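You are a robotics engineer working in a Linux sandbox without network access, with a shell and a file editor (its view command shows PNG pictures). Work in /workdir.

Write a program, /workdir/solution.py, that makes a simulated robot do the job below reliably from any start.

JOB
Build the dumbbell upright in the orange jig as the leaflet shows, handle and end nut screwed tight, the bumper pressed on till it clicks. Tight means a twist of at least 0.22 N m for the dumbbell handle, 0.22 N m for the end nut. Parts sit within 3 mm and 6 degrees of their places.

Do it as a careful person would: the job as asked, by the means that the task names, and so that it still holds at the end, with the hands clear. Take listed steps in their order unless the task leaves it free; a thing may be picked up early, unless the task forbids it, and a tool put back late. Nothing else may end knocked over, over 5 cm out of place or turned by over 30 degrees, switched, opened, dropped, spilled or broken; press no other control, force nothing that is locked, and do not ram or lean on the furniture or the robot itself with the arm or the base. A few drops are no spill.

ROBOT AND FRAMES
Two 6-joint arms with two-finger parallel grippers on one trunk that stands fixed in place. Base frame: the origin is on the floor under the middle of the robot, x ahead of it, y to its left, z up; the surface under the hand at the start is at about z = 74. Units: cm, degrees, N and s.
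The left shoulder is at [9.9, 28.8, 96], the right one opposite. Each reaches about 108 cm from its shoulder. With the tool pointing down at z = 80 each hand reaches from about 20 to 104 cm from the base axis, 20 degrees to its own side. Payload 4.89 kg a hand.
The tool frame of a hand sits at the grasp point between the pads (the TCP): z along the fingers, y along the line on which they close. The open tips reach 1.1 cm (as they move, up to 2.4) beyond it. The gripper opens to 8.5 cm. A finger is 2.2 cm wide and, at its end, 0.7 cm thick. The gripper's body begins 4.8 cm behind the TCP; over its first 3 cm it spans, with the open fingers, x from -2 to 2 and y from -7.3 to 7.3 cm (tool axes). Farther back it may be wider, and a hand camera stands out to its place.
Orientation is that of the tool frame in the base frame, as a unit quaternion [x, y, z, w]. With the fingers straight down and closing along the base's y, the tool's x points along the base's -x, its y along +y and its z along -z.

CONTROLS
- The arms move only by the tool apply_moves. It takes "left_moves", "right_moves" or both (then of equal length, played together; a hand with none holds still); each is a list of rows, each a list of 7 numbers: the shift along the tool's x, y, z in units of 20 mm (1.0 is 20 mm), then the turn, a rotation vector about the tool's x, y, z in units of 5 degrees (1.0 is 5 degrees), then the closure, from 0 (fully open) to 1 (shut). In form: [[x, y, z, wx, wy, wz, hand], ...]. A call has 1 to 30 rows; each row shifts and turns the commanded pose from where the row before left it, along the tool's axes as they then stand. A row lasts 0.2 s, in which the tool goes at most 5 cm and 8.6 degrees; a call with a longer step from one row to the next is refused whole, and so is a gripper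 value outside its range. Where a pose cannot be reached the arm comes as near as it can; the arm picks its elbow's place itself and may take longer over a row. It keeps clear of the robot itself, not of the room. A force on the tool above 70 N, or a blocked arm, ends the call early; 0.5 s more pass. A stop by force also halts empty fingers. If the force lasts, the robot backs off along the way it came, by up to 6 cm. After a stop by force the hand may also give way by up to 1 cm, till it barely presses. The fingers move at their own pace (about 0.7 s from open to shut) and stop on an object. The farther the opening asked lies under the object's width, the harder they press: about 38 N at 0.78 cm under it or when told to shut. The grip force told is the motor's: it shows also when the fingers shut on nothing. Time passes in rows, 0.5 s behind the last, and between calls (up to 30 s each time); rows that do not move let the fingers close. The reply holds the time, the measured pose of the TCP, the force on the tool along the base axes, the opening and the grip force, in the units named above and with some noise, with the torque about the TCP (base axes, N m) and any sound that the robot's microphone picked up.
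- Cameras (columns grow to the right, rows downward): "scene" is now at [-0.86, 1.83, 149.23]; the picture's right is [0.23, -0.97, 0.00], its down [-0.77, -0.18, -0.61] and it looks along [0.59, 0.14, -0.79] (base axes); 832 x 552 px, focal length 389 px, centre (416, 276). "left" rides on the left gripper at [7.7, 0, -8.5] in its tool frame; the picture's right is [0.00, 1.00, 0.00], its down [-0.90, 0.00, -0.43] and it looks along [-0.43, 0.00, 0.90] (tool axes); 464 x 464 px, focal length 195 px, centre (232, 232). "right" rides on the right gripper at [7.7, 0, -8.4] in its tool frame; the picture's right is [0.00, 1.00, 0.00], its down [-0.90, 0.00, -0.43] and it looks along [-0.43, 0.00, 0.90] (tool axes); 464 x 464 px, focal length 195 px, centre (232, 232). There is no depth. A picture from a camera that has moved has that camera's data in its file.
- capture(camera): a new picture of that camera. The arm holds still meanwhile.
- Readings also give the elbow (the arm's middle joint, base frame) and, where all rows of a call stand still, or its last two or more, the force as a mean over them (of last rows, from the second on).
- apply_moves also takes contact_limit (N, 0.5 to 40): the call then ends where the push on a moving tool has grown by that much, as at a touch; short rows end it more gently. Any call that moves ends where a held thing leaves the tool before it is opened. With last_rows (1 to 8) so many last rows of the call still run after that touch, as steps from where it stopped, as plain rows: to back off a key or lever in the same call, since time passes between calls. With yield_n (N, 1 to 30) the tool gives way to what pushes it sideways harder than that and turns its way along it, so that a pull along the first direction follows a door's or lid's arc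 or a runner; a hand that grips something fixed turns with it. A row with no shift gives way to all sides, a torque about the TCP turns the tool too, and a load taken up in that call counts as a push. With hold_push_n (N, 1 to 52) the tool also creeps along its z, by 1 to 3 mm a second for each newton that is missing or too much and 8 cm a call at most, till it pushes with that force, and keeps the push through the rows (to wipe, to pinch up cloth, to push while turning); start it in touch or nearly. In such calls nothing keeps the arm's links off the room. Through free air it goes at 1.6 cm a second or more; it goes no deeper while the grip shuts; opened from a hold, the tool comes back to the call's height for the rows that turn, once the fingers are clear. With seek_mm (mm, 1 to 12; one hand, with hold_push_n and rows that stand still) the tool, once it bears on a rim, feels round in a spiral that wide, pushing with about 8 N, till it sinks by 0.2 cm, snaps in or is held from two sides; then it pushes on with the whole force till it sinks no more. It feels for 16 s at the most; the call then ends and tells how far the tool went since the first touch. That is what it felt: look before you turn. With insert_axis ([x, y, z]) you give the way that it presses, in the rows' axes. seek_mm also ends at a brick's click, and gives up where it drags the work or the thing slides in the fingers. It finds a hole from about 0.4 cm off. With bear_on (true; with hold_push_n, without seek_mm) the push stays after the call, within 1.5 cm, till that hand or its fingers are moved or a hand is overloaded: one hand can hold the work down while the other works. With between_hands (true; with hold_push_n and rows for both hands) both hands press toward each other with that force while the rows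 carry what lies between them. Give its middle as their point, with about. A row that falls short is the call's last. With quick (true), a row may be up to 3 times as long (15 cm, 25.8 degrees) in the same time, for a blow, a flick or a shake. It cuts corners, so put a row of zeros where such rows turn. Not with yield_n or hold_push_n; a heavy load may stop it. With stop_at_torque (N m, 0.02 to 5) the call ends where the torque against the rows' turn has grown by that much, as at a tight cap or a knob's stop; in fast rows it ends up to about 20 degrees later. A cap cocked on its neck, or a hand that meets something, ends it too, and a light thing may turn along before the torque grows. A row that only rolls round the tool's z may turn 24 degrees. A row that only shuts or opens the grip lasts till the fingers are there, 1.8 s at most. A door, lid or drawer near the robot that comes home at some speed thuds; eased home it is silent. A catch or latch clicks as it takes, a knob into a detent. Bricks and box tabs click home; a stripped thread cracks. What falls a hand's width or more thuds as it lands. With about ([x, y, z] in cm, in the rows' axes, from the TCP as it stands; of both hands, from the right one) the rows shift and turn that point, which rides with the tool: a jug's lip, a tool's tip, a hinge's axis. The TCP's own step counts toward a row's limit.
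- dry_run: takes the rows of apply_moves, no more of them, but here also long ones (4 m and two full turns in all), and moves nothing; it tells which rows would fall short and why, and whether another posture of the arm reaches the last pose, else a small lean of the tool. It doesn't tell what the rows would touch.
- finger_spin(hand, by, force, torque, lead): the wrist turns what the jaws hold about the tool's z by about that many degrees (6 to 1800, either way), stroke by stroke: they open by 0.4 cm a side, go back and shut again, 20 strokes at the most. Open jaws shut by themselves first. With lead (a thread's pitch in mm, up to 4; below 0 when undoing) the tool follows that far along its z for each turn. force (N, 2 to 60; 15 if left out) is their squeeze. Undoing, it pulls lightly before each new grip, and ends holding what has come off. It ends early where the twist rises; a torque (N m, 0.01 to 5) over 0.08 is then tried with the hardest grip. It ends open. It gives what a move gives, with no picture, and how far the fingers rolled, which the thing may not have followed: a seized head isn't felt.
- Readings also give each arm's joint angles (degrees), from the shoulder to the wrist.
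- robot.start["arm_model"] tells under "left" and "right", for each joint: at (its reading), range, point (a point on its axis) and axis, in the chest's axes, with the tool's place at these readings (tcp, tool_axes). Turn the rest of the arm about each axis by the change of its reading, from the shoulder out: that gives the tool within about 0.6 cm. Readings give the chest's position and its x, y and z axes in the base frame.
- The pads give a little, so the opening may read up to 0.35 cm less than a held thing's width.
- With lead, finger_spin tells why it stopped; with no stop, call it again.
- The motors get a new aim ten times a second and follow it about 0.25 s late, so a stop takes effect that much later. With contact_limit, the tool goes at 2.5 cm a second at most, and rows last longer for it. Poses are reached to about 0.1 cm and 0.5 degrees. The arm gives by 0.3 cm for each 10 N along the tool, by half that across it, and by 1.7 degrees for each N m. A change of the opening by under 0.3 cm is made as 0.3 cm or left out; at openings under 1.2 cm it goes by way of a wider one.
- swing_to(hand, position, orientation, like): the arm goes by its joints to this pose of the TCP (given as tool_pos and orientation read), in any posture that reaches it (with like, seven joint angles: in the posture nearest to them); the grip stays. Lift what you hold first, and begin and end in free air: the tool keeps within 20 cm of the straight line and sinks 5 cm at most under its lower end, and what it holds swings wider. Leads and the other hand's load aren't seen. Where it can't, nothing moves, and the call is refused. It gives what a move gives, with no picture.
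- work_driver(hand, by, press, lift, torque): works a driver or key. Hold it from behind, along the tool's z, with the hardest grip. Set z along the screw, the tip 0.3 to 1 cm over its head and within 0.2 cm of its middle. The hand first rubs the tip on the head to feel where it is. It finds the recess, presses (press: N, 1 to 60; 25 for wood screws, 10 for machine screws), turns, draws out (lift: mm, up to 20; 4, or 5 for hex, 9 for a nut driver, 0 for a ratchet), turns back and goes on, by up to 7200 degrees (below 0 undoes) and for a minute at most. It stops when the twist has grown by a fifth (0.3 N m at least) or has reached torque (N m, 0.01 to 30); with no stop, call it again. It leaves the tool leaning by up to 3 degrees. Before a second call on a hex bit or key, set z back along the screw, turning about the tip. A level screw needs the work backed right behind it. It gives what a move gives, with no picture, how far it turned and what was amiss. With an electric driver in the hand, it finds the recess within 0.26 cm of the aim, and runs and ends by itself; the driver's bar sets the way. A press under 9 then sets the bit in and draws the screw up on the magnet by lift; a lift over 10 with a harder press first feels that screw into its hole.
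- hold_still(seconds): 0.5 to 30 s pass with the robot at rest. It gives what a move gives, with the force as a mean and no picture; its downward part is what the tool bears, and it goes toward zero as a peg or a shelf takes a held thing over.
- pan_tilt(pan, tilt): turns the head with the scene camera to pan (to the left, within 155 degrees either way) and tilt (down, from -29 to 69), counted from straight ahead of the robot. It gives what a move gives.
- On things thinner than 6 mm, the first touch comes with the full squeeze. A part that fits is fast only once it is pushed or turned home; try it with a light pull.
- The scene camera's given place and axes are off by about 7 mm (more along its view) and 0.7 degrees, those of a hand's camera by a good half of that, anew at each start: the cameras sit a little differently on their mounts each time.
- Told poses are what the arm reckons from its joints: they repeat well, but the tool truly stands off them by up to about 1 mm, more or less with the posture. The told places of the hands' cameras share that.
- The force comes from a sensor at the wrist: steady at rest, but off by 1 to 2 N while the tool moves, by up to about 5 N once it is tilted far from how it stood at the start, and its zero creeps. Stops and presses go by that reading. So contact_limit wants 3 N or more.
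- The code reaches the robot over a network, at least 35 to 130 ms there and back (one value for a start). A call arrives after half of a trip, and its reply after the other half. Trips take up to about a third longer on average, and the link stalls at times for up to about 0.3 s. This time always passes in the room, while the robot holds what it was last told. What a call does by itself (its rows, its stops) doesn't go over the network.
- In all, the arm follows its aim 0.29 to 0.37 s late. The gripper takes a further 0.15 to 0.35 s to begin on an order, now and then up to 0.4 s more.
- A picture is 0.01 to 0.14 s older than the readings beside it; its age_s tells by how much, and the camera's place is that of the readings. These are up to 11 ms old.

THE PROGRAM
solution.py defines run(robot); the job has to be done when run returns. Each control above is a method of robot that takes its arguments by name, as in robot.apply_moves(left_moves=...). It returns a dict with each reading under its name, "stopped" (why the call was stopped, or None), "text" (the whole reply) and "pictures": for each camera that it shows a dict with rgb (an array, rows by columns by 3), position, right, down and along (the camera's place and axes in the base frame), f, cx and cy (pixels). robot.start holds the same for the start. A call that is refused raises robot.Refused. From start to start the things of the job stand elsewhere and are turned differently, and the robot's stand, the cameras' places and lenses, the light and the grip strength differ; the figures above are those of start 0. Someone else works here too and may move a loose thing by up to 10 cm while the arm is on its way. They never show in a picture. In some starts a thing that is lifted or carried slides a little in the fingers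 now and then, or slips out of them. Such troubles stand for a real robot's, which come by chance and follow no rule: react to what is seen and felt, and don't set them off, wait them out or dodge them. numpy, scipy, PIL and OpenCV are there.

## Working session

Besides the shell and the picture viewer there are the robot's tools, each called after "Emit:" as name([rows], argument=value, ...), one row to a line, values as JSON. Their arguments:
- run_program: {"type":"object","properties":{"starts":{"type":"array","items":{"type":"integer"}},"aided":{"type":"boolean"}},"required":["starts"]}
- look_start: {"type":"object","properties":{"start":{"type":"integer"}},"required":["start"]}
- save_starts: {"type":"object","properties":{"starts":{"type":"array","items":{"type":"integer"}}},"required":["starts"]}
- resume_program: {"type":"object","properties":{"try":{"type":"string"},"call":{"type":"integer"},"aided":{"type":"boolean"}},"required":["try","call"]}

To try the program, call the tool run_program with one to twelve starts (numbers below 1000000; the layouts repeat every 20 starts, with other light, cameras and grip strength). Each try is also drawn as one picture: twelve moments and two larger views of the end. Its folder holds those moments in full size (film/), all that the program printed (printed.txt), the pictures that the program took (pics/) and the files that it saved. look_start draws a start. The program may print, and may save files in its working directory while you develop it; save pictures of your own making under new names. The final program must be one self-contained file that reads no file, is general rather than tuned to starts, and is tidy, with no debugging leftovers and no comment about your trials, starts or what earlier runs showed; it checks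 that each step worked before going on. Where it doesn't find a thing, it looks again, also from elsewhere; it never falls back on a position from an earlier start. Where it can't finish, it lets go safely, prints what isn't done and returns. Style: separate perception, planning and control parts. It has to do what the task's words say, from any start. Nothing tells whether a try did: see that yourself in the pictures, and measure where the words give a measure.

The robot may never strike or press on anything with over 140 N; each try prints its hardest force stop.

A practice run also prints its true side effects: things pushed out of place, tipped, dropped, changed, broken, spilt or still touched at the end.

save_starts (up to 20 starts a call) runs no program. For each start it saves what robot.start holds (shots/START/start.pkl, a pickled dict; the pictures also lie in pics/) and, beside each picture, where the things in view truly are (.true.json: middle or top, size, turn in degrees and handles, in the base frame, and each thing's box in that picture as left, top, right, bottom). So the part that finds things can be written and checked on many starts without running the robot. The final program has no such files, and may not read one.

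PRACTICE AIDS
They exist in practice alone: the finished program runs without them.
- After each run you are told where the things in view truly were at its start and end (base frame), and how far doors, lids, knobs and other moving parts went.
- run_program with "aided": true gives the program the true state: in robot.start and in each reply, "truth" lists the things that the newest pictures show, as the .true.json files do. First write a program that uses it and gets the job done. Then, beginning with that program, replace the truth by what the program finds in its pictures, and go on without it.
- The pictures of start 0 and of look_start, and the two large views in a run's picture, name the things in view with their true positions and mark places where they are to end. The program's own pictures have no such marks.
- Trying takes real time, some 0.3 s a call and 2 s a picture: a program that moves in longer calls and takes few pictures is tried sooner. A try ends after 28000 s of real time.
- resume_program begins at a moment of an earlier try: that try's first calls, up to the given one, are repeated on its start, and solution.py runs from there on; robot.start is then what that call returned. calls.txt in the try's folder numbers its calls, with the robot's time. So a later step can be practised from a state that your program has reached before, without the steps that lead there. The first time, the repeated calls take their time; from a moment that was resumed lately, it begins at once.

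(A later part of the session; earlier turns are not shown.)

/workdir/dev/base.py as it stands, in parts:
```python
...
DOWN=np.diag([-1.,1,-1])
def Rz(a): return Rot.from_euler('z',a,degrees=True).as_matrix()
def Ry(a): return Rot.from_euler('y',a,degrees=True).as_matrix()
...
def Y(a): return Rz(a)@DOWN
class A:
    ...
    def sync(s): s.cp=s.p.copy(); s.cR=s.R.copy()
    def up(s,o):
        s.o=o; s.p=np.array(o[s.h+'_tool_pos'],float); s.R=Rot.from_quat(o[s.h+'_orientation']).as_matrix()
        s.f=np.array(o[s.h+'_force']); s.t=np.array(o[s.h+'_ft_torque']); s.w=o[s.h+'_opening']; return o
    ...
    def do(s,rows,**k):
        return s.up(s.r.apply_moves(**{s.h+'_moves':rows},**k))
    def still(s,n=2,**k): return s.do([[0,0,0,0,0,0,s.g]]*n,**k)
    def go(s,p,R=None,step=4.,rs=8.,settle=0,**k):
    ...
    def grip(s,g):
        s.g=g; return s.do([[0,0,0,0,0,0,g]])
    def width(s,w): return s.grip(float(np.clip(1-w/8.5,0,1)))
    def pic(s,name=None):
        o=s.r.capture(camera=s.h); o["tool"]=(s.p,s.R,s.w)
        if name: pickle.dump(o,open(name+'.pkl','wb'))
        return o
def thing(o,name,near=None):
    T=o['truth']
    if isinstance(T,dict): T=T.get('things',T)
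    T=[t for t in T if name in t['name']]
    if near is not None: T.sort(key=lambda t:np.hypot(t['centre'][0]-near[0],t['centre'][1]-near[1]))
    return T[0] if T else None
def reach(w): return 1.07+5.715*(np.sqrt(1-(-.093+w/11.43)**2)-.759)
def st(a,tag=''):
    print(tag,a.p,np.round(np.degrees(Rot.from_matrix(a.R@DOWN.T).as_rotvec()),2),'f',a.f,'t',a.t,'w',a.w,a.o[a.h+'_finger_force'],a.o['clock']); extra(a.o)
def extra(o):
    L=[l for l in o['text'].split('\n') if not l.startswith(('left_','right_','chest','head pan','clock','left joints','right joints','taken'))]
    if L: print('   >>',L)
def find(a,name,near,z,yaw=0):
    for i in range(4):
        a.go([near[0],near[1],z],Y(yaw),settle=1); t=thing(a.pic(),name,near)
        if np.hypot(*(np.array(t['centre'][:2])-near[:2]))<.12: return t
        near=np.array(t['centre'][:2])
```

Emit:
run_program(starts=[0], aided=true)

```text
start 0: the program ran to its end; ended at 129 s after 88 calls; force stops 0; side effects: none; picture: runs/007_start0/film.png
truly, at the start (base frame, cm): studded head middle [62.7, 31.7, 77.8], turned 178.0 degrees; green weight disc middle [91.4, -11.0, 74.5], turned 171.0 degrees; yellow weight disc middle [70.6, 38.7, 74.5], turned 90.0 degrees; blue weight disc middle [44.5, 18.1, 74.6], turned 34.0 degrees; red weight disc middle [45.3, 28.1, 74.7], turned -100.0 degrees; red weight disc middle [53.3, 40.7, 74.7], turned 162.0 degrees; blue weight disc middle [75.7, 9.4, 74.6], turned -131.0 degrees; yellow weight disc middle [54.8, 21.1, 74.5], turned 140.0 degrees; green weight disc middle [74.6, -18.5, 74.5], turned -112.0 degrees; dumbbell handle middle [48.0, -13.0, 75.9], turned -124.0 degrees; end nut middle [77.8, 19.2, 75.2], turned 140.0 degrees; end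 bumper middle [48.9, 9.1, 74.6], turned 69.0 degrees; leaflet middle [88.4, 46.3, 87.3], turned -95.0 degrees
truly, at the end (base frame, cm): studded head middle [67.7, 18.8, 78.4], turned -150.0 degrees; green weight disc middle [91.4, -11.0, 74.5], turned 171.0 degrees; yellow weight disc middle [70.6, 38.7, 74.5], turned 90.0 degrees; blue weight disc middle [67.7, 18.8, 79.1], turned 33.0 degrees; red weight disc middle [45.3, 28.1, 74.7], turned -100.0 degrees; red weight disc middle [67.8, 18.8, 80.4], turned 162.0 degrees; blue weight disc middle [75.7, 9.4, 74.6], turned -131.0 degrees; yellow weight disc middle [67.7, 18.7, 77.9], turned 140.0 degrees; green weight disc middle [67.7, 18.8, 76.9], turned -112.0 degrees; dumbbell handle middle [48.0, -13.0, 75.9], turned -124.0 degrees; end nut middle [77.8, 19.2, 75.2], turned 140.0 degrees; end bumper middle [48.9, 9.1, 74.6], turned 69.0 degrees; sports tape roll middle [52.8, -57.0, 75.2], turned 90.0 degrees; balm tin middle [63.8, -57.0, 75.1], turned -82.0 degrees
.0
blue gripped [44.53 18.23 76.11] [-0.13 -0.13 89.84] f [0.4 0.4 1.1] t [0.05 0.1  0.  ] w 5.4 37.7 83.1
lifted [44.44 18.16 86.13] [-0.25 -0.13 89.84] f [-0.1 -0.3 -2.4] t [ 0.05 -0.02 -0.01] w 5.4 37.7 84.9
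above [67.78 18.76 84.26] [-0.13 -0.13 89.84] f [ 0.6  0.8 -1.1] t [-0.02  0.05 -0.01] w 5.4 37.6 88.0
STOP stopped in row 3 (left hand): the force on the tool changed by as much as was asked; the c
down [67.79 18.81 84.15] [-0.25 -0.13 89.84] f [ 0.4  0.4 -2.2] t [-0.04  0.04 -0.01] w 5.4 37.9 89.3
   >> ["stopped in row 3 (left hand): the force on the tool changed by as much as was asked; the commanded pose now lies on the row's line, as far along as the tool got"]
bottom z 82.00085857747808
seek [67.61 18.95 80.64] [-0.89 -0.64 89.35] f [ 2.3 -0.2 -2.3] t [ 0.    0.06 -0.02] w 5.4 38.1 98.7
   >> ['the left tool went since the first touch: [-0.14, 0.12, 0.03]', 'stopped in row 5 (left hand): it sank and bears again, or is held from two sides; the commanded pose is now the measured one']
STOP stopped in row 3 (left hand): the force on the tool changed by as much as was asked; the c
down [67.61 18.93 80.62] [-0.76 -0.64 89.35] f [ 1.2  0.  -2.2] t [-0.01 -0.01 -0.02] w 5.4 38.1 99.8
   >> ["stopped in row 3 (left hand): the force on the tool changed by as much as was asked; the commanded pose now lies on the row's line, as far along as the tool got"]
bottom z 78.47085857747808
{'name': 'blue weight disc', 'centre': [67.6, 18.8, 79.1], 'size': [5.5, 5.5, 1.2], 'yaw': 33.0, 'tilt': 0, 'foot_top_z': [78.5, 79.7]}
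pre [61.78 36.32 76.14] [ 0.11 -0.11  0.  ] f [-0.2  0.   0.5] t [ 0.01 -0.02  0.  ] w 7.56 0.0 112.7
red gripped [61.73 36.31 76.12] [ 0.11 -0.11  0.  ] f [ 1.   0.3 -0.1] t [-0.02  0.08  0.01] w 5.88 37.7 114.5
lifted [61.76 36.25 86.14] [ 0.11 -0.11  0.  ] f [ 0.4  0.  -2.7] t [ 0.01  0.07 -0.02] w 5.88 37.3 116.4
above [67.74 18.77 84.19] [0.23 0.   0.  ] f [-0.7  1.1 -0.8] t [-0.04  0.08 -0.01] w 5.88 37.9 121.0
STOP stopped in row 13 (left hand): the force on the tool changed by as much as was asked; the 
down [67.7  18.78 81.82] [ 0.11 -0.11  0.  ] f [ 0.3  0.5 -1.9] t [-0.06  0.06  0.01] w 5.88 37.3 124.2
   >> ["stopped in row 13 (left hand): the force on the tool changed by as much as was asked; the commanded pose now lies on the row's line, as far along as the tool got"]
bottom z 79.75964883124112
{'name': 'red weight disc', 'centre': [67.8, 18.8, 80.4], 'size': [5.9, 5.9, 1.4], 'yaw': 162.0, 'tilt': 0, 'foot_top_z': [79.7, 81.1]}
```

```bash
cd /workdir; cat runs/007_start0/printed.txt | cut -c1-250 | head -32; grep -c . runs/007_start0/calls.txt
```

```text
 [62.75 31.67 79.01] [ 0.    0.   -1.83] f [ 0.7 -0.1  0.1] t [0.04 0.02 0.  ] w 1.16 38.0 9.0
 [62.73 31.69 83.98] [ 0.    0.   -1.83] f [ 0.4  0.1 -2.7] t [ 0.    0.05 -0.02] w 1.16 38.2 10.7
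 [67.79 18.79 81.45] [-0.12 -0.12 29.8 ] f [ 0.1  0.3 -2.3] t [-0.03  0.01  0.  ] w 1.16 37.9 15.2
STOP stopped in row 15 (left hand): the force on the tool changed by as much as was asked; the 
head in [67.83 18.79 79.6 ] [-0.12 -0.12 29.8 ] f [ 0.1  0.  -1.9] t [0.01 0.01 0.01] w 1.16 37.8 18.7
   >> ["stopped in row 15 (left hand): the force on the tool changed by as much as was asked; the commanded pose now lies on the row's line, as far along as the tool got"]
{'name': 'studded head', 'centre': [67.8, 18.8, 78.4], 'size': [4.0, 4.6, 7.6], 'yaw': -150.0, 'tilt': 0, 'foot_top_z': [74.6, 82.3]}
pre [ 74.57 -18.44  76.26] [-0.11  0.11  0.  ] f [-0.1 -0.3  0.1] t [ 0.02 -0.03  0.  ] w 6.32 0.1 32.4
green gripped [ 74.58 -18.44  76.26] [-0.11  0.    0.  ] f [-0.1  0.1 -0.2] t [-0.01 -0.03  0.01] w 4.68 37.1 34.3
lifted [ 74.55 -18.45  86.26] [-0.11  0.    0.  ] f [ 0.1 -0.1 -1.7] t [ 0.01  0.01 -0.01] w 4.68 37.3 36.1
above [67.78 18.86 84.4 ] [-0.11  0.    0.  ] f [-0.2  0.4 -1.3] t [-0.06 -0.03  0.  ] w 4.68 37.3 40.0
STOP stopped in row 26 (right hand): the force on the tool changed by as much as was asked; the
down [67.84 18.86 78.65] [-0.11  0.    0.  ] f [-0.1 -0.2  0.4] t [ 0.01 -0.02  0.01] w 4.68 37.5 45.8
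   >> ["stopped in row 26 (right hand): the force on the tool changed by as much as was asked; the commanded pose now lies on the row's line, as far along as the tool got"]
bottom z 76.34972739911616
{'name': 'green weight disc', 'centre': [67.8, 18.9, 76.9], 'size': [4.7, 4.7, 1.0], 'yaw': -112.0, 'tilt': 0, 'foot_top_z': [76.4, 77.4]}
pre [54.74 21.14 76.14] [ 0.23  0.   -0.23] f [0.  0.  0.7] t [0.01 0.02 0.  ] w 6.68 0.0 59.1
yellow gripped [54.75 21.14 76.15] [ 0.23  0.   -0.23] f [-0.3  0.2  1.1] t [-0.01  0.02  0.  ] w 5.08 37.9 60.9
lifted [54.7  21.08 86.18] [ 0.23  0.   -0.23] f [ 0.2  0.5 -2. ] t [-0.07  0.03 -0.02] w 5.08 38.2 62.8
above [67.7  18.74 84.24] [ 0.23  0.   -0.23] f [ 0.   0.5 -1.4] t [-0.07  0.01 -0.01] w 5.08 37.3 65.5
STOP stopped in row 22 (left hand): the force on the tool changed by as much as was asked; the 
down [67.73 18.71 79.57] [ 0.23  0.   -0.23] f [0.6 0.2 0.7] t [-0.03  0.07  0.01] w 5.08 37.9 70.5
   >> ["stopped in row 22 (left hand): the force on the tool changed by as much as was asked; the commanded pose now lies on the row's line, as far along as the tool got"]
bottom z 77.34101663877026
{'name': 'yellow weight disc', 'centre': [67.8, 18.8, 77.9], 'size': [5.1, 5.1, 1.1], 'yaw': 140.0, 'tilt': 0, 'foot_top_z': [77.4, 78.5]}
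pre [44.52 18.22 76.1 ] [ 0.25 -0.38 89.84] f [0.3 0.  0.7] t [0.01 0.06 0.  ] w 7.12 0.0 81.0
blue gripped [44.53 18.23 76.11] [-0.13 -0.13 89.84] f [0.4 0.4 1.1] t [0.05 0.1  0.  ] w 5.4 37.7 83.1
lifted [44.44 18.16 86.13] [-0.25 -0.13 89.84] f [-0.1 -0.3 -2.4] t [ 0.05 -0.02 -0.01] w 5.4 37.7 84.9
above [67.78 18.76 84.26] [-0.13 -0.13 89.84] f [ 0.6  0.8 -1.1] t [-0.02  0.05 -0.01] w 5.4 37.6 88.0
STOP stopped in row 3 (left hand): the force on the tool changed by as much as was asked; the c
down [67.79 18.81 84.15] [-0.25 -0.13 89.84] f [ 0.4  0.4 -2.2] t [-0.04  0.04 -0.01] w 5.4 37.9 89.3
   >> ["stopped in row 3 (left hand): the force on the tool changed by as much as was asked; the commanded pose now lies on the row's line, as far along as the tool got"]
88
```

```bash
cd /workdir; cat dev/base.py > solution.py; cat >> solution.py <<'EOF'
J=np.array([67.78,18.78])
def run(robot):
    L=A(robot,'left',.2);R=A(robot,'right',.3)
    R.width(5.5)
    t=find(R,'handle',np.array([48,-13]),84,-34); print(t)
    c=np.array(t['centre']); a=-121; u=np.array([np.cos(np.radians(a)),np.sin(np.radians(a)),0]); 
    g=c-u*2.3
    al=30
    R0=Rz(a+180)@Ry(-al)@DOWN   # camera on the stud side
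    R1=Rz(a+180)@Ry(-al)@Rz(180)@DOWN
    print(R0[:,2],R0[:,0],u)
    R.go([*g[:2],86],R0); R.pic('h_pre')
    p=g-R0[:,2]*0.9
    R.go(p+[0,0,2]);R.go(p,settle=1); st(R,'pre'); R.grip(1); st(R,'grip'); R.pic('h_g0')
    R.go(p+[0,0,12],settle=3); st(R,'lift');  R.pic('h_g1')
    R2=Rz(40)@Ry(-al)@DOWN
    R.go([52,-12,90],R2)
    R2=Rz(40)@Ry(-al)@DOWN
    R3=Rz(40)@Ry(90-al)@DOWN
    R.go([52,-12,90],R3,settle=2); st(R,'upright'); R.pic('h_g2'); robot.capture(camera='scene'); print(R.o['right_joint angles'],thing(R.pic(),'handle'))
    p=np.array([52,-12,74+6.45])-R3[:,2]*.9
    R.go(p+[0,0,1]); R.go(p-[0,0,1],step=.15,contact_limit=5); st(R,'stood'); R.pic('h_g3');robot.capture(camera='scene')
    R.width(6); st(R); R.go(R.cp-R3[:,2]*7); print(thing(R.pic('h_g4'),'handle'))
    R.go([50,-25,105],DOWN)
    robot.capture(camera='scene')
EOF
python - <<'EOF'
import sys; sys.path.insert(0,'/workdir/dev')
from base import *
a=-121;al=30
R0=Rz(a+180)@Ry(-al)@DOWN
u=np.array([np.cos(np.radians(a)),np.sin(np.radians(a)),0])
print(R0[:,2],R0[:,0],u, (Rz(40)@Ry(90-al)@DOWN)@R0.T@u,(Rz(40)@Ry(90-al)@DOWN)[:,2])
EOF
```

```text
[ 0.26  0.43 -0.87] [-0.45 -0.74 -0.5 ] [-0.52 -0.86  0.  ] [-0. -0.  1.] [-0.66 -0.56 -0.5 ]
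```

```bash
cd /workdir; cat dev/base.py > solution.py; cat >> solution.py <<'EOF'
J=np.array([67.78,18.78])
def run(robot):
    L=A(robot,'left',.2);R=A(robot,'right',.3)
    R.go(R.cp,Y(0))
    R.width(5.5)
    t=find(R,'handle',np.array([48,-13]),84,-121); print(t,R.o['right_joint angles'])
    c=np.array(t['centre']); a=-121; u=np.array([np.cos(np.radians(a)),np.sin(np.radians(a)),0]); 
    g=c-u*2.3
    R0=Rz(a)@Ry(45)@DOWN
    R.go([*g[:2],86],R0); R.pic('h_pre');print(R.o['right_joint angles'])
    p=g-R0[:,2]*1.1
    R.go(p+[0,0,2]);R.go(p,settle=1,contact_limit=6); st(R,'pre'); R.grip(1); st(R,'grip'); R.pic('h_g0');robot.capture(camera='scene')
    R.go(p+[0,0,12],settle=3); st(R,'lift');  R.pic('h_g1')
    R.go([52,-12,90],Y(20))
    R3=Rz(20)@Ry(-45)@DOWN
    R.go([52,-12,90],R3,settle=2); st(R,'upright'); R.pic('h_g2'); robot.capture(camera='scene'); print(R.o['right_joint angles'],thing(R.pic(),'handle'))
    p=np.array([52,-12,74+6.45])-R3[:,2]*1.1
    R.go(p+[0,0,1]); R.go(p-[0,0,1],step=.15,contact_limit=5); st(R,'stood'); R.pic('h_g3');robot.capture(camera='scene')
    R.width(6); st(R); R.go(R.cp-R3[:,2]*8); print(thing(R.pic('h_g4'),'handle'))
    R.go(R.cp+[0,0,12])
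    R.go([50,-25,105],DOWN)
    robot.capture(camera='scene')
EOF
```

```text
(no output)
```

Emit:
resume_program(try="runs/007_start0", call=88, aided=true)

```text
start 0: the program ran to its end; ended at 160 s after 28 calls; force stops 0; side effects: none; picture: runs/008_start0/film.png
truly, at the start (base frame, cm): studded head middle [62.7, 31.7, 77.8], turned 178.0 degrees; green weight disc middle [91.4, -11.0, 74.5], turned 171.0 degrees; yellow weight disc middle [70.6, 38.7, 74.5], turned 90.0 degrees; blue weight disc middle [44.5, 18.1, 74.6], turned 34.0 degrees; red weight disc middle [45.3, 28.1, 74.7], turned -100.0 degrees; red weight disc middle [53.3, 40.7, 74.7], turned 162.0 degrees; blue weight disc middle [75.7, 9.4, 74.6], turned -131.0 degrees; yellow weight disc middle [54.8, 21.1, 74.5], turned 140.0 degrees; green weight disc middle [74.6, -18.5, 74.5], turned -112.0 degrees; dumbbell handle middle [48.0, -13.0, 75.9], turned -124.0 degrees; end nut middle [77.8, 19.2, 75.2], turned 140.0 degrees; end bumper middle [48.9, 9.1, 74.6], turned 69.0 degrees; leaflet middle [88.4, 46.3, 87.3], turned -95.0 degrees
truly, at the end (base frame, cm): studded head middle [67.7, 18.8, 78.4], turned -150.0 degrees; green weight disc middle [91.4, -11.0, 74.5], turned 171.0 degrees; yellow weight disc middle [70.6, 38.7, 74.5], turned 90.0 degrees; blue weight disc middle [67.7, 18.8, 79.1], turned 33.0 degrees; red weight disc middle [45.3, 28.1, 74.7], turned -100.0 degrees; red weight disc middle [67.8, 18.8, 80.4], turned 162.0 degrees; blue weight disc middle [75.7, 9.4, 74.6], turned -131.0 degrees; yellow weight disc middle [67.7, 18.7, 77.9], turned 140.0 degrees; green weight disc middle [67.7, 18.8, 76.9], turned -112.0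 degrees; dumbbell handle middle [51.9, -12.1, 82.7], turned -159.0 degrees; end nut middle [77.8, 19.2, 75.2], turned 140.0 degrees; end bumper middle [48.9, 9.1, 74.6], turned 69.0 degrees; sports tape roll middle [52.8, -57.0, 75.2], turned 90.0 degrees
{'name': 'dumbbell handle', 'centre': [48.0, -13.0, 75.9], 'size': [3.9, 3.9, 17.5], 'yaw': -124.0, 'tilt': 90, 'foot_top_z': [74.0, 77.9]} [19.5, 16.8, 0.0, 119.7, 136.4, 90.2, 140.6]
[4.7, 21.3, 0.0, 141.7, 193.1, 54.9, 135.1]
pre [ 48.71 -11.76  76.72] [  46.89   26.7  -113.42] f [-1.2 -0.9  0.6] t [ 0.    0.   -0.03] w 5.52 0.1 140.2
grip [ 48.71 -11.76  76.73] [  46.89   26.7  -113.42] f [-1.4 -0.8  0.5] t [ 0.04 -0.06 -0.02] w 2.76 37.7 141.7
lift [ 48.74 -11.74  88.69] [  46.86   26.68 -113.49] f [-1.2 -0.7 -4. ] t [-0.01 -0.03 -0.06] w 2.76 37.7 143.7
upright [ 51.96 -12.07  90.04] [  7.79 -44.29  18.9 ] f [-1.4  0.7 -3.5] t [-0.09  0.04 -0.09] w 2.76 38.0 150.4
[18.5, 18.7, 0.0, 138.3, 201.8, 89.0, -1.0] {'name': 'dumbbell handle', 'centre': [52.7, -11.8, 91.4], 'size': [3.9, 3.9, 17.5], 'yaw': -159.0, 'tilt': 0, 'foot_top_z': [82.7, 100.1]}
STOP stopped in row 10 (right hand): the force on the tool changed by as much as was asked; the
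stood [ 51.23 -12.34  81.34] [  7.79 -44.29  18.9 ] f [-1.2  0.8 -2.2] t [-0.06  0.05 -0.06] w 2.76 37.9 154.2
   >> ["stopped in row 10 (right hand): the force on the tool changed by as much as was asked; the commanded pose now lies on the row's line, as far along as the tool got"]
 [ 51.23 -12.34  81.35] [  7.79 -44.29  18.9 ] f [-1.2  0.6  0.9] t [-0.07  0.02 -0.08] w 6.0 0.0 155.6
{'name': 'dumbbell handle', 'centre': [51.9, -12.1, 82.7], 'size': [3.9, 3.9, 17.5], 'yaw': -159.0, 'tilt': 0, 'foot_top_z': [74.0, 91.4]}
```

```bash
cd /workdir; cat dev/base.py > solution.py; cat >> solution.py <<'EOF'
J=np.array([67.78,18.78])
def run(robot):
    L=A(robot,'left',.2);R=A(robot,'right',.3)
    L.cR=DOWN; R.cR=DOWN
    R.go([45,-45,105]); L.width(5)
    L.go([52,-12,105]);L.pic('s0'); print(L.o['left_joint angles'])
    t=find(L,'handle',np.array([51.9,-12.1]),96); c=t['centre'];L.pic('s1')
    L.go([c[0],c[1],88.4],settle=1); L.pic('s2'); L.grip(1); st(L,'grip'); L.pic('s3')
    L.go([c[0],c[1],99],settle=2); st(L,'lift');
    L.go([*J,99],settle=2); L.go([*J,97.2],settle=2); L.pic('s4'); st(L,'above'); print(thing(robot.capture(camera='scene'),'handle'))
    L.go([*J,95],step=.1,contact_limit=5); st(L,'down');  L.pic('s5'); print(thing(robot.capture(camera='scene'),'handle'))
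    L.still(5,hold_push_n=8); st(L,'push')
    for k in range(4):
        o=L.up(robot.finger_spin(hand='left',by=360,force=30,torque=.35,lead=2)); st(L,'spin'); print([k for k in o if k not in robot.start]); print(thing(robot.capture(camera='scene'),'handle'))
    L.pic('s6')
EOF
```

```text
(no output)
```

Emit:
resume_program(try="runs/008_start0", call=116, aided=true)

```text
start 0: the program ran to its end; ended at 303 s after 29 calls; force stops 0; side effects: none; picture: runs/009_start0/film.png
truly, at the start (base frame, cm): studded head middle [62.7, 31.7, 77.8], turned 178.0 degrees; green weight disc middle [91.4, -11.0, 74.5], turned 171.0 degrees; yellow weight disc middle [70.6, 38.7, 74.5], turned 90.0 degrees; blue weight disc middle [44.5, 18.1, 74.6], turned 34.0 degrees; red weight disc middle [45.3, 28.1, 74.7], turned -100.0 degrees; red weight disc middle [53.3, 40.7, 74.7], turned 162.0 degrees; blue weight disc middle [75.7, 9.4, 74.6], turned -131.0 degrees; yellow weight disc middle [54.8, 21.1, 74.5], turned 140.0 degrees; green weight disc middle [74.6, -18.5, 74.5], turned -112.0 degrees; dumbbell handle middle [48.0, -13.0, 75.9], turned -124.0 degrees; end nut middle [77.8, 19.2, 75.2], turned 140.0 degrees; end bumper middle [48.9, 9.1, 74.6], turned 69.0 degrees; leaflet middle [88.4, 46.3, 87.3], turned -95.0 degrees
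truly, at the end (base frame, cm): green weight disc middle [91.4, -11.0, 74.5], turned 171.0 degrees; yellow weight disc middle [70.6, 38.7, 74.5], turned 90.0 degrees; blue weight disc middle [67.7, 18.8, 79.1], turned 29.0 degrees; red weight disc middle [45.3, 28.1, 74.7], turned -100.0 degrees; red weight disc middle [67.9, 18.8, 80.4], turned 158.0 degrees; blue weight disc middle [75.7, 9.4, 74.6], turned -131.0 degrees; yellow weight disc middle [67.8, 18.8, 77.9], turned 136.0 degrees; green weight disc middle [67.8, 18.8, 76.9], turned -116.0 degrees; dumbbell handle middle [67.8, 18.8, 89.8], turned -166.0 degrees; end nut middle [77.8, 19.2, 75.2], turned 140.0 degrees; end bumper middle [48.9, 9.1, 74.6], turned 69.0 degrees; sports tape roll middle [52.8, -57.0, 75.2], turned 90.0 degrees; leaflet middle [88.4, 46.3, 87.3], turned -95.0 degrees; balm tin middle [63.8, -57.0, 75.1], turned -82.0 degrees; blue protein bar middle [54.8, -68.0, 74.9], turned -94.0 degrees; electrolyte box middle [63.3, -68.0, 75.3], turned -88.0 degrees
 67.0, 96.0, 90.1, 38.6]
grip [ 51.9  -12.04  88.29] [ 0.   -0.11  0.  ] f [ 0.  -0.7  0.3] t [-0.06  0.   -0.01] w 1.16 37.4 173.6
lift [ 51.88 -12.02  98.91] [ 0.11 -0.11  0.  ] f [ 0.1  0.2 -4. ] t [-0.02  0.01 -0.03] w 1.16 37.9 175.3
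above [67.75 18.84 97.16] [ 0.11 -0.11  0.  ] f [ 0.5 -0.1 -4. ] t [0.04 0.08 0.01] w 1.16 38.0 179.4
{'name': 'dumbbell handle', 'centre': [67.7, 18.9, 91.6], 'size': [3.9, 3.9, 17.5], 'yaw': -160.0, 'tilt': 0, 'foot_top_z': [82.9, 100.3]}
STOP stopped in row 14 (left hand): the force on the tool changed by as much as was asked; the 
down [67.77 18.81 95.91] [ 0.11 -0.11  0.  ] f [-0.5 -0.4 -3.2] t [-0.03  0.05  0.01] w 1.16 37.9 182.9
   >> ["stopped in row 14 (left hand): the force on the tool changed by as much as was asked; the commanded pose now lies on the row's line, as far along as the tool got"]
{'name': 'dumbbell handle', 'centre': [67.8, 18.8, 90.3], 'size': [3.9, 3.9, 17.5], 'yaw': -159.0, 'tilt': 0, 'foot_top_z': [81.6, 99.1]}
push [67.77 18.79 95.91] [ 0.11 -0.11  0.  ] f [-1.1 -0.2  3.7] t [-0.02  0.12  0.01] w 1.16 37.7 184.7
spin [67.78 18.8  95.69] [0.23 0.   0.  ] f [0.1 0.4 0.3] t [-0.04  0.01 -0.01] w 1.92 0.0 213.8
   >> ['fingers rolled: 360.0', 'strokes: 4']
['left_mean force', 'right_mean force', 'fingers rolled', 'strokes']
{'name': 'dumbbell handle', 'centre': [67.7, 18.8, 90.2], 'size': [3.9, 3.9, 17.5], 'yaw': -159.0, 'tilt': 0, 'foot_top_z': [81.4, 98.9]}
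spin [67.76 18.8  95.47] [0.34 0.23 0.11] f [0.4 0.3 0.1] t [-0.02  0.05 -0.01] w 1.92 0.0 243.0
   >> ['fingers rolled: 360.0', 'strokes: 4']
['left_mean force', 'right_mean force', 'fingers rolled', 'strokes']
{'name': 'dumbbell handle', 'centre': [67.8, 18.8, 90.0], 'size': [3.9, 3.9, 17.5], 'yaw': -159.0, 'tilt': 0, 'foot_top_z': [81.3, 98.7]}
spin [67.83 18.8  95.34] [0.23 0.11 0.  ] f [0.1 0.5 0.1] t [-0.05  0.01 -0.02] w 1.92 0.1 272.2
   >> ['fingers rolled: 360.0', 'strokes: 4']
['left_mean force', 'right_mean force', 'fingers rolled', 'strokes']
{'name': 'dumbbell handle', 'centre': [67.8, 18.8, 89.8], 'size': [3.9, 3.9, 17.5], 'yaw': -158.0, 'tilt': 0, 'foot_top_z': [81.1, 98.5]}
spin [67.81 18.75 95.3 ] [ 0.34  0.46 -0.23] f [-0.1  0.3  0.6] t [-0.02 -0.02 -0.01] w 1.92 0.1 303.3
   >> ['fingers rolled: 360.0', 'strokes: 4']
['left_mean force', 'right_mean force', 'fingers rolled', 'strokes']
{'name': 'dumbbell handle', 'centre': [67.8, 18.8, 89.8], 'size': [3.9, 3.9, 17.5], 'yaw': -166.0, 'tilt': 0, 'foot_top_z': [81.1, 98.5]}
```

```bash
cd /workdir; cat dev/base.py > solution.py; cat >> solution.py <<'EOF'
J=np.array([67.78,18.78])
def run(robot):
    L=A(robot,'left',.78);R=A(robot,'right',.3)
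    L.width(5); L.go([*J,95],DOWN,settle=1)
    L.go([*J,93],step=.1,contact_limit=4); st(L,'palm'); L.pic('c0')
    L.go([*J,max(L.p[2]+.3,94.1)],settle=1); L.grip(1); L.still(3); st(L,'grip'); L.pic('c1')
    for k in range(40):
        L.do([[0,0,0,0,0,.4,1]]+[[0]*6+[1]]*2); print(k*2+2,np.round(np.degrees(Rot.from_matrix(L.R@DOWN.T).as_rotvec()),2),L.t,L.f,L.p[2],L.w); extra(L.o)
        if k%5==4: print(thing(robot.capture(camera='scene'),'handle'))
EOF
```

```text
(no output)
```

Emit:
resume_program(try="runs/009_start0", call=145, aided=true)

```text
start 0: the program ran to its end; ended at 365 s after 56 calls; force stops 0; side effects: db handle is still touched; picture: runs/010_start0/film.png
truly, at the start (base frame, cm): studded head middle [62.7, 31.7, 77.8], turned 178.0 degrees; green weight disc middle [91.4, -11.0, 74.5], turned 171.0 degrees; yellow weight disc middle [70.6, 38.7, 74.5], turned 90.0 degrees; blue weight disc middle [44.5, 18.1, 74.6], turned 34.0 degrees; red weight disc middle [45.3, 28.1, 74.7], turned -100.0 degrees; red weight disc middle [53.3, 40.7, 74.7], turned 162.0 degrees; blue weight disc middle [75.7, 9.4, 74.6], turned -131.0 degrees; yellow weight disc middle [54.8, 21.1, 74.5], turned 140.0 degrees; green weight disc middle [74.6, -18.5, 74.5], turned -112.0 degrees; dumbbell handle middle [48.0, -13.0, 75.9], turned -124.0 degrees; end nut middle [77.8, 19.2, 75.2], turned 140.0 degrees; end bumper middle [48.9, 9.1, 74.6], turned 69.0 degrees; leaflet middle [88.4, 46.3, 87.3], turned -95.0 degrees
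truly, at the end (base frame, cm): green weight disc middle [91.4, -11.0, 74.5], turned 171.0 degrees; yellow weight disc middle [70.6, 38.7, 74.5], turned 90.0 degrees; blue weight disc middle [67.7, 18.8, 79.1], turned 29.0 degrees; red weight disc middle [45.3, 28.1, 74.7], turned -100.0 degrees; red weight disc middle [67.9, 18.8, 80.4], turned 158.0 degrees; blue weight disc middle [75.7, 9.4, 74.6], turned -131.0 degrees; yellow weight disc middle [67.8, 18.8, 77.9], turned 136.0 degrees; green weight disc middle [67.8, 18.8, 76.9], turned -116.0 degrees; dumbbell handle middle [67.8, 18.8, 89.8], turned 176.0 degrees; end nut middle [77.8, 19.2, 75.2], turned 140.0 degrees; end bumper middle [48.9, 9.1, 74.6], turned 69.0 degrees; sports tape roll middle [52.8, -57.0, 75.2], turned 90.0 degrees; leaflet middle [88.4, 46.3, 87.3], turned -95.0 degrees; balm tin middle [63.8, -57.0, 75.1], turned -82.0 degrees; blue protein bar middle [54.8, -68.0, 74.9], turned -94.0 degrees; electrolyte box middle [63.3, -68.0, 75.3], turned -88.0 degrees
 0.12  -0.12 -30.6 ] [-0.1   0.02  0.53] [ 0.   0.7 -0.2] 94.06 3.84
34 [  0.12  -0.12 -32.52] [-0.08  0.02  0.68] [ 0.2  0.4 -0.2] 94.07 3.88
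36 [  0.12  -0.12 -34.19] [-0.04  0.02  0.77] [0.1 0.2 0. ] 94.06 3.88
38 [  0.    -0.12 -36.83] [-0.06  0.    0.6 ] [-0.6  0.7  0.1] 94.07 3.88
40 [  0.    -0.12 -38.54] [-0.07  0.02  0.57] [ 0.2  0.4 -0.1] 94.07 3.88
{'name': 'dumbbell handle', 'centre': [67.8, 18.8, 89.8], 'size': [3.9, 3.9, 17.5], 'yaw': 176.0, 'tilt': 0, 'foot_top_z': [81.1, 98.5]}
42 [  0.12  -0.12 -40.71] [-0.08 -0.02  0.5 ] [ 0.1  1.1 -0.2] 94.07 3.88
44 [  0.    -0.12 -43.07] [-0.09  0.02  0.45] [0.1 0.7 0.1] 94.07 3.88
46 [  0.12  -0.12 -45.03] [-0.08  0.02  0.3 ] [0.1 0.7 0.2] 94.07 3.88
48 [  0.    -0.12 -47.13] [-0.06  0.01  0.31] [0.1 0.6 0.2] 94.07 3.84
50 [  0.    -0.12 -48.77] [-0.11  0.01  0.52] [0.  0.8 0. ] 94.07 3.84
{'name': 'dumbbell handle', 'centre': [67.8, 18.8, 89.8], 'size': [3.9, 3.9, 17.5], 'yaw': 176.0, 'tilt': 0, 'foot_top_z': [81.1, 98.5]}
52 [  0.12   0.   -50.57] [-0.06 -0.01  0.67] [0.  0.3 0.1] 94.07 3.88
54 [  0.12   0.   -52.21] [-0.03  0.02  0.78] [0.  0.1 0. ] 94.07 3.88
56 [  0.12   0.   -54.62] [-0.02 -0.02  0.64] [-0.1  0.1 -0.2] 94.07 3.88
58 [  0.    -0.12 -56.56] [-0.06 -0.01  0.59] [-0.1  0.4 -0.2] 94.07 3.88
60 [  0.    -0.12 -58.82] [-0.03 -0.02  0.53] [-0.2  0.3  0.2] 94.07 3.88
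{'name': 'dumbbell handle', 'centre': [67.8, 18.8, 89.8], 'size': [3.9, 3.9, 17.5], 'yaw': 176.0, 'tilt': 0, 'foot_top_z': [81.1, 98.5]}
62 [  0.    -0.12 -60.77] [-0.05 -0.01  0.44] [-0.2  0.4  0.2] 94.07 3.88
64 [  0.    -0.12 -62.93] [-0.01 -0.01  0.29] [0.1 0.3 0. ] 94.07 3.88
66 [ -0.12  -0.12 -65.09] [-0.01  0.    0.3 ] [0.  0.3 0. ] 94.06 3.84
68 [  0.    -0.12 -66.84] [-0.07 -0.02  0.5 ] [ 0.4 -0.2 -0.1] 94.06 3.84
70 [ -0.12  -0.12 -68.4 ] [-0.04  0.    0.67] [-0.1  0.5  0.1] 94.06 3.84
{'name': 'dumbbell handle', 'centre': [67.8, 18.8, 89.8], 'size': [3.9, 3.9, 17.5], 'yaw': 176.0, 'tilt': 0, 'foot_top_z': [81.1, 98.5]}
72 [  0.    -0.12 -70.46] [-0.06 -0.02  0.75] [ 0.1 -0.4  0.1] 94.06 3.88
74 [  0.     0.   -72.69] [0.   0.05 0.61] [-0.1  0.7 -0.3] 94.07 3.88
76 [  0.     0.   -74.73] [-0.05 -0.05  0.58] [-0.2  0.1 -0.3] 94.07 3.88
78 [  0.     0.   -76.93] [-0.04 -0.02  0.53] [-0.1  0.5  0.1] 94.07 3.88
80 [  0.     0.   -78.97] [-0.02  0.01  0.45] [ 0.3  0.3 -0.1] 94.07 3.88
{'name': 'dumbbell handle', 'centre': [67.8, 18.8, 89.8], 'size': [3.9, 3.9, 17.5], 'yaw': 176.0, 'tilt': 0, 'foot_top_z': [81.1, 98.5]}
```

```bash
cd /workdir; head -22 runs/010_start0/printed.txt | cut -c1-200
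```

```text
STOP stopped in row 16 (left hand): the force on the tool changed by as much as was asked; the 
palm [67.79 18.81 93.76] [0.46 0.   0.34] f [0.2 0.3 1.4] t [-0.03  0.02  0.  ] w 5.0 0.1 309.8
   >> ["stopped in row 16 (left hand): the force on the tool changed by as much as was asked; the commanded pose now lies on the row's line, as far along as the tool got"]
grip [67.75 18.79 94.06] [0.46 0.   0.34] f [-0.1 -0.1  0. ] t [-0.01 -0.02 -0.02] w 3.88 38.2 314.0
2 [ 0.46  0.   -1.15] [-0.01  0.02  0.28] [ 0.3 -0.3  0. ] 94.06 3.88
4 [ 0.34 -0.11 -3.21] [-0.03  0.    0.34] [0.3 0.  0.4] 94.06 3.88
6 [ 0.34 -0.11 -5.04] [-0.03  0.02  0.39] [ 0.1  0.  -0.1] 94.06 3.88
8 [ 0.46 -0.11 -6.77] [-0.07  0.01  0.45] [0.  0.2 0. ] 94.06 3.88
10 [ 0.46 -0.11 -8.6 ] [-0.05  0.    0.51] [-0.1  0.1  0.2] 94.06 3.88
{'name': 'dumbbell handle', 'centre': [67.8, 18.8, 89.8], 'size': [3.9, 3.9, 17.5], 'yaw': -175.0, 'tilt': 0, 'foot_top_z': [81.1, 98.5]}
12 [  0.46  -0.11 -10.55] [-0.04 -0.02  0.56] [-0.1  0.1  0.2] 94.06 3.88
14 [  0.34   0.   -12.74] [0.18 0.02 0.57] [0.2 0.2 0.2] 94.06 3.88
16 [  0.34   0.   -14.36] [-0.03  0.    0.69] [ 0.  -0.2 -0.2] 94.06 3.88
18 [  0.34   0.   -16.1 ] [-0.05 -0.06  0.78] [-0.2 -0.1 -0.1] 94.06 3.88
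20 [  0.35   0.   -18.64] [-0.09  0.    0.59] [-1.   0.4  0.1] 94.06 3.88
{'name': 'dumbbell handle', 'centre': [67.8, 18.8, 89.8], 'size': [3.9, 3.9, 17.5], 'yaw': 177.0, 'tilt': 0, 'foot_top_z': [81.1, 98.5]}
22 [  0.23  -0.12 -20.73] [-0.03 -0.02  0.55] [-0.9  0.  -0.1] 94.06 3.88
24 [  0.23  -0.12 -22.6 ] [-0.06 -0.01  0.52] [-0.1  0.2 -0.2] 94.06 3.88
26 [  0.12  -0.12 -24.96] [-0.09  0.06  0.42] [-0.5  0.9  0.1] 94.06 3.88
28 [  0.12  -0.12 -26.96] [-0.04  0.01  0.3 ] [0.2 0.2 0.2] 94.06 3.88
30 [  0.12  -0.12 -28.96] [-0.07 -0.03  0.32] [-0.1  0.6  0.2] 94.06 3.84
{'name': 'dumbbell handle', 'centre': [67.8, 18.8, 89.8], 'size': [3.9, 3.9, 17.5], 'yaw': 177.0, 'tilt': 0, 'foot_top_z': [81.1, 98.5]}
```

```bash
cd /workdir; cat dev/base.py > solution.py; cat >> solution.py <<'EOF'
J=np.array([67.78,18.78])
def pick(a,col,near,d,yaw=0,lo=.15):
    a.go([*a.cp[:2],max(a.cp[2],104)]); a.go([*near,104],Y(yaw)); a.width(d+1.6)
    t=find(a,col,np.array(near),80,yaw); c=t['centre']; z=74+lo+reach(d)
    if 'nut' in col: a.go([c[0],c[1],80],Y((t['yaw']+30+30)%60-30))
    a.go([c[0],c[1],z],settle=1); a.grip(1); 
    a.go([c[0],c[1],z+5],settle=3); st(a,col+' lifted'); a.pic('held_'+col)
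    return z-74
def disc(a,col,near,d,zb,yaw=0):
    z0=pick(a,col,near,d,yaw)
    a.go([*a.cp[:2],z0+101])
    a.go([*J,z0+101]);a.go([*J,z0+99],settle=2); a.pic('above_'+col)
    a.go([*J,z0+zb-.3],step=.25,contact_limit=5); print('bottom z',a.p[2]-z0)
    if a.p[2]-z0>zb+.5:
        a.still(5,hold_push_n=8,seek_mm=4); st(a,'seek'); a.sync()
        a.go([*a.p[:2],z0+zb-.3],step=.25,contact_limit=5); print('bottom z',a.p[2]-z0)
    a.width(d+1.2); a.go([*J,104]); print(thing(a.pic(),col,J))
def run(robot):
    L=A(robot,'left',1);R=A(robot,'right',.3)
    L.width(5.5); L.go([*J,104]); L.go([*J,104],DOWN)
    R.go([70,-20,95],DOWN); R.width(6.3); t=find(R,'green',np.array([91.4,-11]),80); c=t['centre']
    R.go([c[0],c[1],76.3],settle=1);R.grip(1);R.go([c[0],c[1],80]);R.go([60,-4,80]);R.go([60,-4,76.33]);R.width(6.3);R.go([60,-4,90]);R.go([45,-45,105])
    disc(L,'red',[45.3,28.1],5.9,92.8)
    disc(L,'blue',[75.7,9.4],5.5,94.2,90)
    disc(L,'yellow',[70.6,38.7],5.1,95.4)
    disc(L,'green',[60,-4],4.7,96.5)
    a=L
    z0=pick(a,'nut',[77.8,19.2],4.2,0,.3)
    a.go([*a.cp[:2],z0+101]); a.go([*J,z0+101],Y(150));a.go([*J,z0+99],settle=2); st(a)
    a.go([*J,z0+97],step=.1,contact_limit=5); st(a,'nut down'); print('bottom z',a.p[2]-z0)
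    a.still(5,hold_push_n=6,seek_mm=3); st(a,'seek'); a.sync(); print('bottom z',a.p[2]-z0,thing(a.pic(),'nut'))
EOF
```

```text
(no output)
```

Emit:
resume_program(try="runs/010_start0", call=201, aided=true)

```text
start 0: the program ran to its end; ended at 536 s after 103 calls; force stops 1, the hardest at 102 N; side effects: db nut is still touched; picture: runs/011_start0/film.png
truly, at the start (base frame, cm): studded head middle [62.7, 31.7, 77.8], turned 178.0 degrees; green weight disc middle [91.4, -11.0, 74.5], turned 171.0 degrees; yellow weight disc middle [70.6, 38.7, 74.5], turned 90.0 degrees; blue weight disc middle [44.5, 18.1, 74.6], turned 34.0 degrees; red weight disc middle [45.3, 28.1, 74.7], turned -100.0 degrees; red weight disc middle [53.3, 40.7, 74.7], turned 162.0 degrees; blue weight disc middle [75.7, 9.4, 74.6], turned -131.0 degrees; yellow weight disc middle [54.8, 21.1, 74.5], turned 140.0 degrees; green weight disc middle [74.6, -18.5, 74.5], turned -112.0 degrees; dumbbell handle middle [48.0, -13.0, 75.9], turned -124.0 degrees; end nut middle [77.8, 19.2, 75.2], turned 140.0 degrees; end bumper middle [48.9, 9.1, 74.6], turned 69.0 degrees; leaflet middle [88.4, 46.3, 87.3], turned -95.0 degrees
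truly, at the end (base frame, cm): studded head middle [61.5, 25.2, 76.8], turned -154.0 degrees; green weight disc middle [67.7, 19.0, 76.5], turned 169.0 degrees; yellow weight disc middle [52.6, 43.2, 76.7], turned 21.0 degrees; blue weight disc middle [61.2, 25.9, 76.8], turned 26.0 degrees; red weight disc middle [54.8, 38.7, 76.9], turned -152.0 degrees; red weight disc middle [60.6, 27.0, 76.9], turned 26.0 degrees; blue weight disc middle [75.7, 9.4, 74.6], turned -131.0 degrees; yellow weight disc middle [61.7, 24.8, 76.8], turned 26.0 degrees; green weight disc middle [62.2, 23.9, 76.9], turned -154.0 degrees; dumbbell handle middle [56.4, 35.4, 76.8], turned 26.0 degrees; end nut middle [67.5, 18.8, 89.9], turned -60.0 degrees; end bumper middle [48.9, 9.1, 74.6], turned 69.0 degrees; sports tape roll middle [52.8, -57.0, 75.2], turned 90.0 degrees; leaflet middle [88.4, 46.3, 87.3], turned -95.0 degrees; balm tin middle [63.8, -57.0, 75.1], turned -82.0 degrees; blue protein bar middle [54.8, -68.0, 74.9], turned -94.0 degrees
w 4.6 38.1 488.7
   >> ['stops so far: 1']
SHORT [ 82.4  -8.9 103.3] [82.21 -8.79 85.  ] [25.3, 79.1, 0.0, 3.3, 82.5, 90.0, 25.4]
   >> ['left hand out of reach, approached as far as the arm can: row 2 (row 2: joint 3 at its end (1 is at the shoulder); short by 3.7 cm and 0.0 degrees)', 'stops so far: 1']
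SHORT [ 67.78  18.78 103.3 ] [67.59 18.96 84.93] [8.7, 32.1, 0.0, 93.7, 125.7, 89.9, 8.6]
   >> ['heard: thud', 'stops so far: 1']
SHORT [ 67.78  18.78 101.3 ] [67.66 18.91 82.89] [8.8, 33.8, 0.0, 94.4, 128.2, 89.9, 8.7]
   >> ['stops so far: 1']
SHORT [67.78 18.78 98.5 ] [67.64 18.92 80.17] [8.8, 36.1, 0.0, 95.3, 131.4, 89.9, 8.7]
   >> ['stops so far: 1']
bottom z 77.86972739911616
SHORT [ 67.78  18.78 104.  ] [67.64 18.93 85.67] [8.8, 31.5, 0.0, 93.2, 124.8, 89.9, 8.7]
   >> ['stops so far: 1']
{'name': 'green weight disc', 'centre': [67.7, 19.0, 76.5], 'size': [4.7, 4.7, 1.0], 'yaw': 169.0, 'tilt': 0, 'foot_top_z': [76.0, 77.0]}
SHORT [ 67.78  18.78 104.  ] [67.62 18.92 85.68] [8.8, 31.5, 0.0, 93.2, 124.7, 89.9, 8.7]
   >> ['stops so far: 1']
SHORT [ 77.8  19.2 104. ] [77.61 19.3  85.62] [7.3, 42.7, 0.0, 73.6, 116.1, 89.9, 7.2]
   >> ['stops so far: 1']
STOP stopped in row 5 (left hand): the force on the tool passed its limit at 102 N (the reading
nut lifted [77.73 19.19 81.49] [ 0.23 -0.46 -8.95] f [ 0.   0.3 -2.2] t [-0.03 -0.01 -0.02] w 4.0 38.1 510.4
   >> ['stops so far: 2, the hardest at 102 N']
SHORT [ 67.78  18.78 103.53] [ 67.51  18.6  103.51] [9.3, 22.0, 0.0, 79.5, 101.8, 90.5, 159.3]
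   >> ['stops so far: 2, the hardest at 102 N']
SHORT [ 67.78  18.78 101.53] [ 67.54  18.61 101.44] [9.2, 22.6, 0.0, 81.6, 104.6, 90.5, 159.1]
   >> ['stops so far: 2, the hardest at 102 N']
 [ 67.54  18.61 101.44] [ -0.47  -0.62 149.87] f [-0.3  0.3 -1.7] t [-0.03 -0.06  0.  ] w 4.0 37.9 518.2
   >> ['stops so far: 2, the hardest at 102 N']
SHORT [67.78 18.78 99.53] [67.55 18.6  99.44] [9.3, 23.4, 0.0, 83.6, 107.3, 90.5, 159.1]
   >> ['stops so far: 2, the hardest at 102 N']
nut down [67.55 18.6  99.44] [ -0.47  -0.62 149.87] f [-0.1  0.5 -1.9] t [-0.04 -0.04 -0.02] w 4.0 38.0 522.8
   >> ['stops so far: 2, the hardest at 102 N']
bottom z 96.91213979820473
seek [67.62 18.67 91.48] [ -0.47  -0.62 149.87] f [ 0.1  0.3 -1.4] t [-0.03 -0.01 -0.02] w 4.0 38.1 535.5
   >> ['stops so far: 2, the hardest at 102 N']
bottom z 88.95213979820474 {'name': 'end nut', 'centre': [67.5, 18.8, 89.9], 'size': [4.0, 4.6, 2.4], 'yaw': -60.0, 'tilt': 4, 'foot_top_z': [88.5, 91.4]}
```

```bash
cd /workdir; head -14 runs/011_start0/printed.txt | cut -c1-200; tail -1 runs/011_start0/calls.txt
```

```text
STOP stopped in row 5 (right hand): the held thing left the tool; the commanded pose is now the
SHORT [ 45.3  28.1 104. ] [ 45.48  28.38 104.08] [0.3, -11.6, 0.0, 115.4, 103.9, 90.0, -0.6]
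SHORT [45.3 28.1 80. ] [45.4  28.4  80.05] [0.3, 12.0, 0.0, 136.2, 148.3, 90.0, -0.6]
SHORT [45.3  28.1  76.06] [45.36 28.39 76.18] [0.3, 18.7, 0.0, 137.5, 156.3, 90.0, -0.6]
SHORT [45.3  28.1  81.06] [45.39 28.44 81.14] [0.2, 10.1, 0.0, 135.8, 146.0, 90.0, -0.7]
red lifted [45.39 28.44 81.14] [ 0.   -0.11 -0.92] f [ 0.   0.6 -2.8] t [-0.07 -0.02 -0.02] w 5.8 38.0 400.8
SHORT [ 45.3   28.1  103.06] [ 45.42  28.41 103.19] [0.3, -11.3, 0.0, 116.5, 105.2, 90.0, -0.6]
STOP stopped in row 26 (left hand): the force on the tool changed by as much as was asked; the 
bottom z 92.80964883124113
{'name': 'red weight disc', 'centre': [67.8, 18.7, 93.4], 'size': [5.9, 5.9, 1.4], 'yaw': -101.0, 'tilt': 0, 'foot_top_z': [92.7, 94.1]}
STOP stopped in row 2 (left hand): the arm was blocked (forearm on something outside); the comm
blue lifted [75.65  9.4  81.13] [ 0.25  0.13 89.11] f [ 0.3  0.3 -0.1] t [-0.03  0.03 -0.03] w 0.0 27.0 425.9
   >> ['the left forearm leant on something, up to 10 N', 'stops so far: 1']
STOP stopped in row 4 (left hand): the force on the tool changed by as much as was asked; the c
304 535.5 s capture
```

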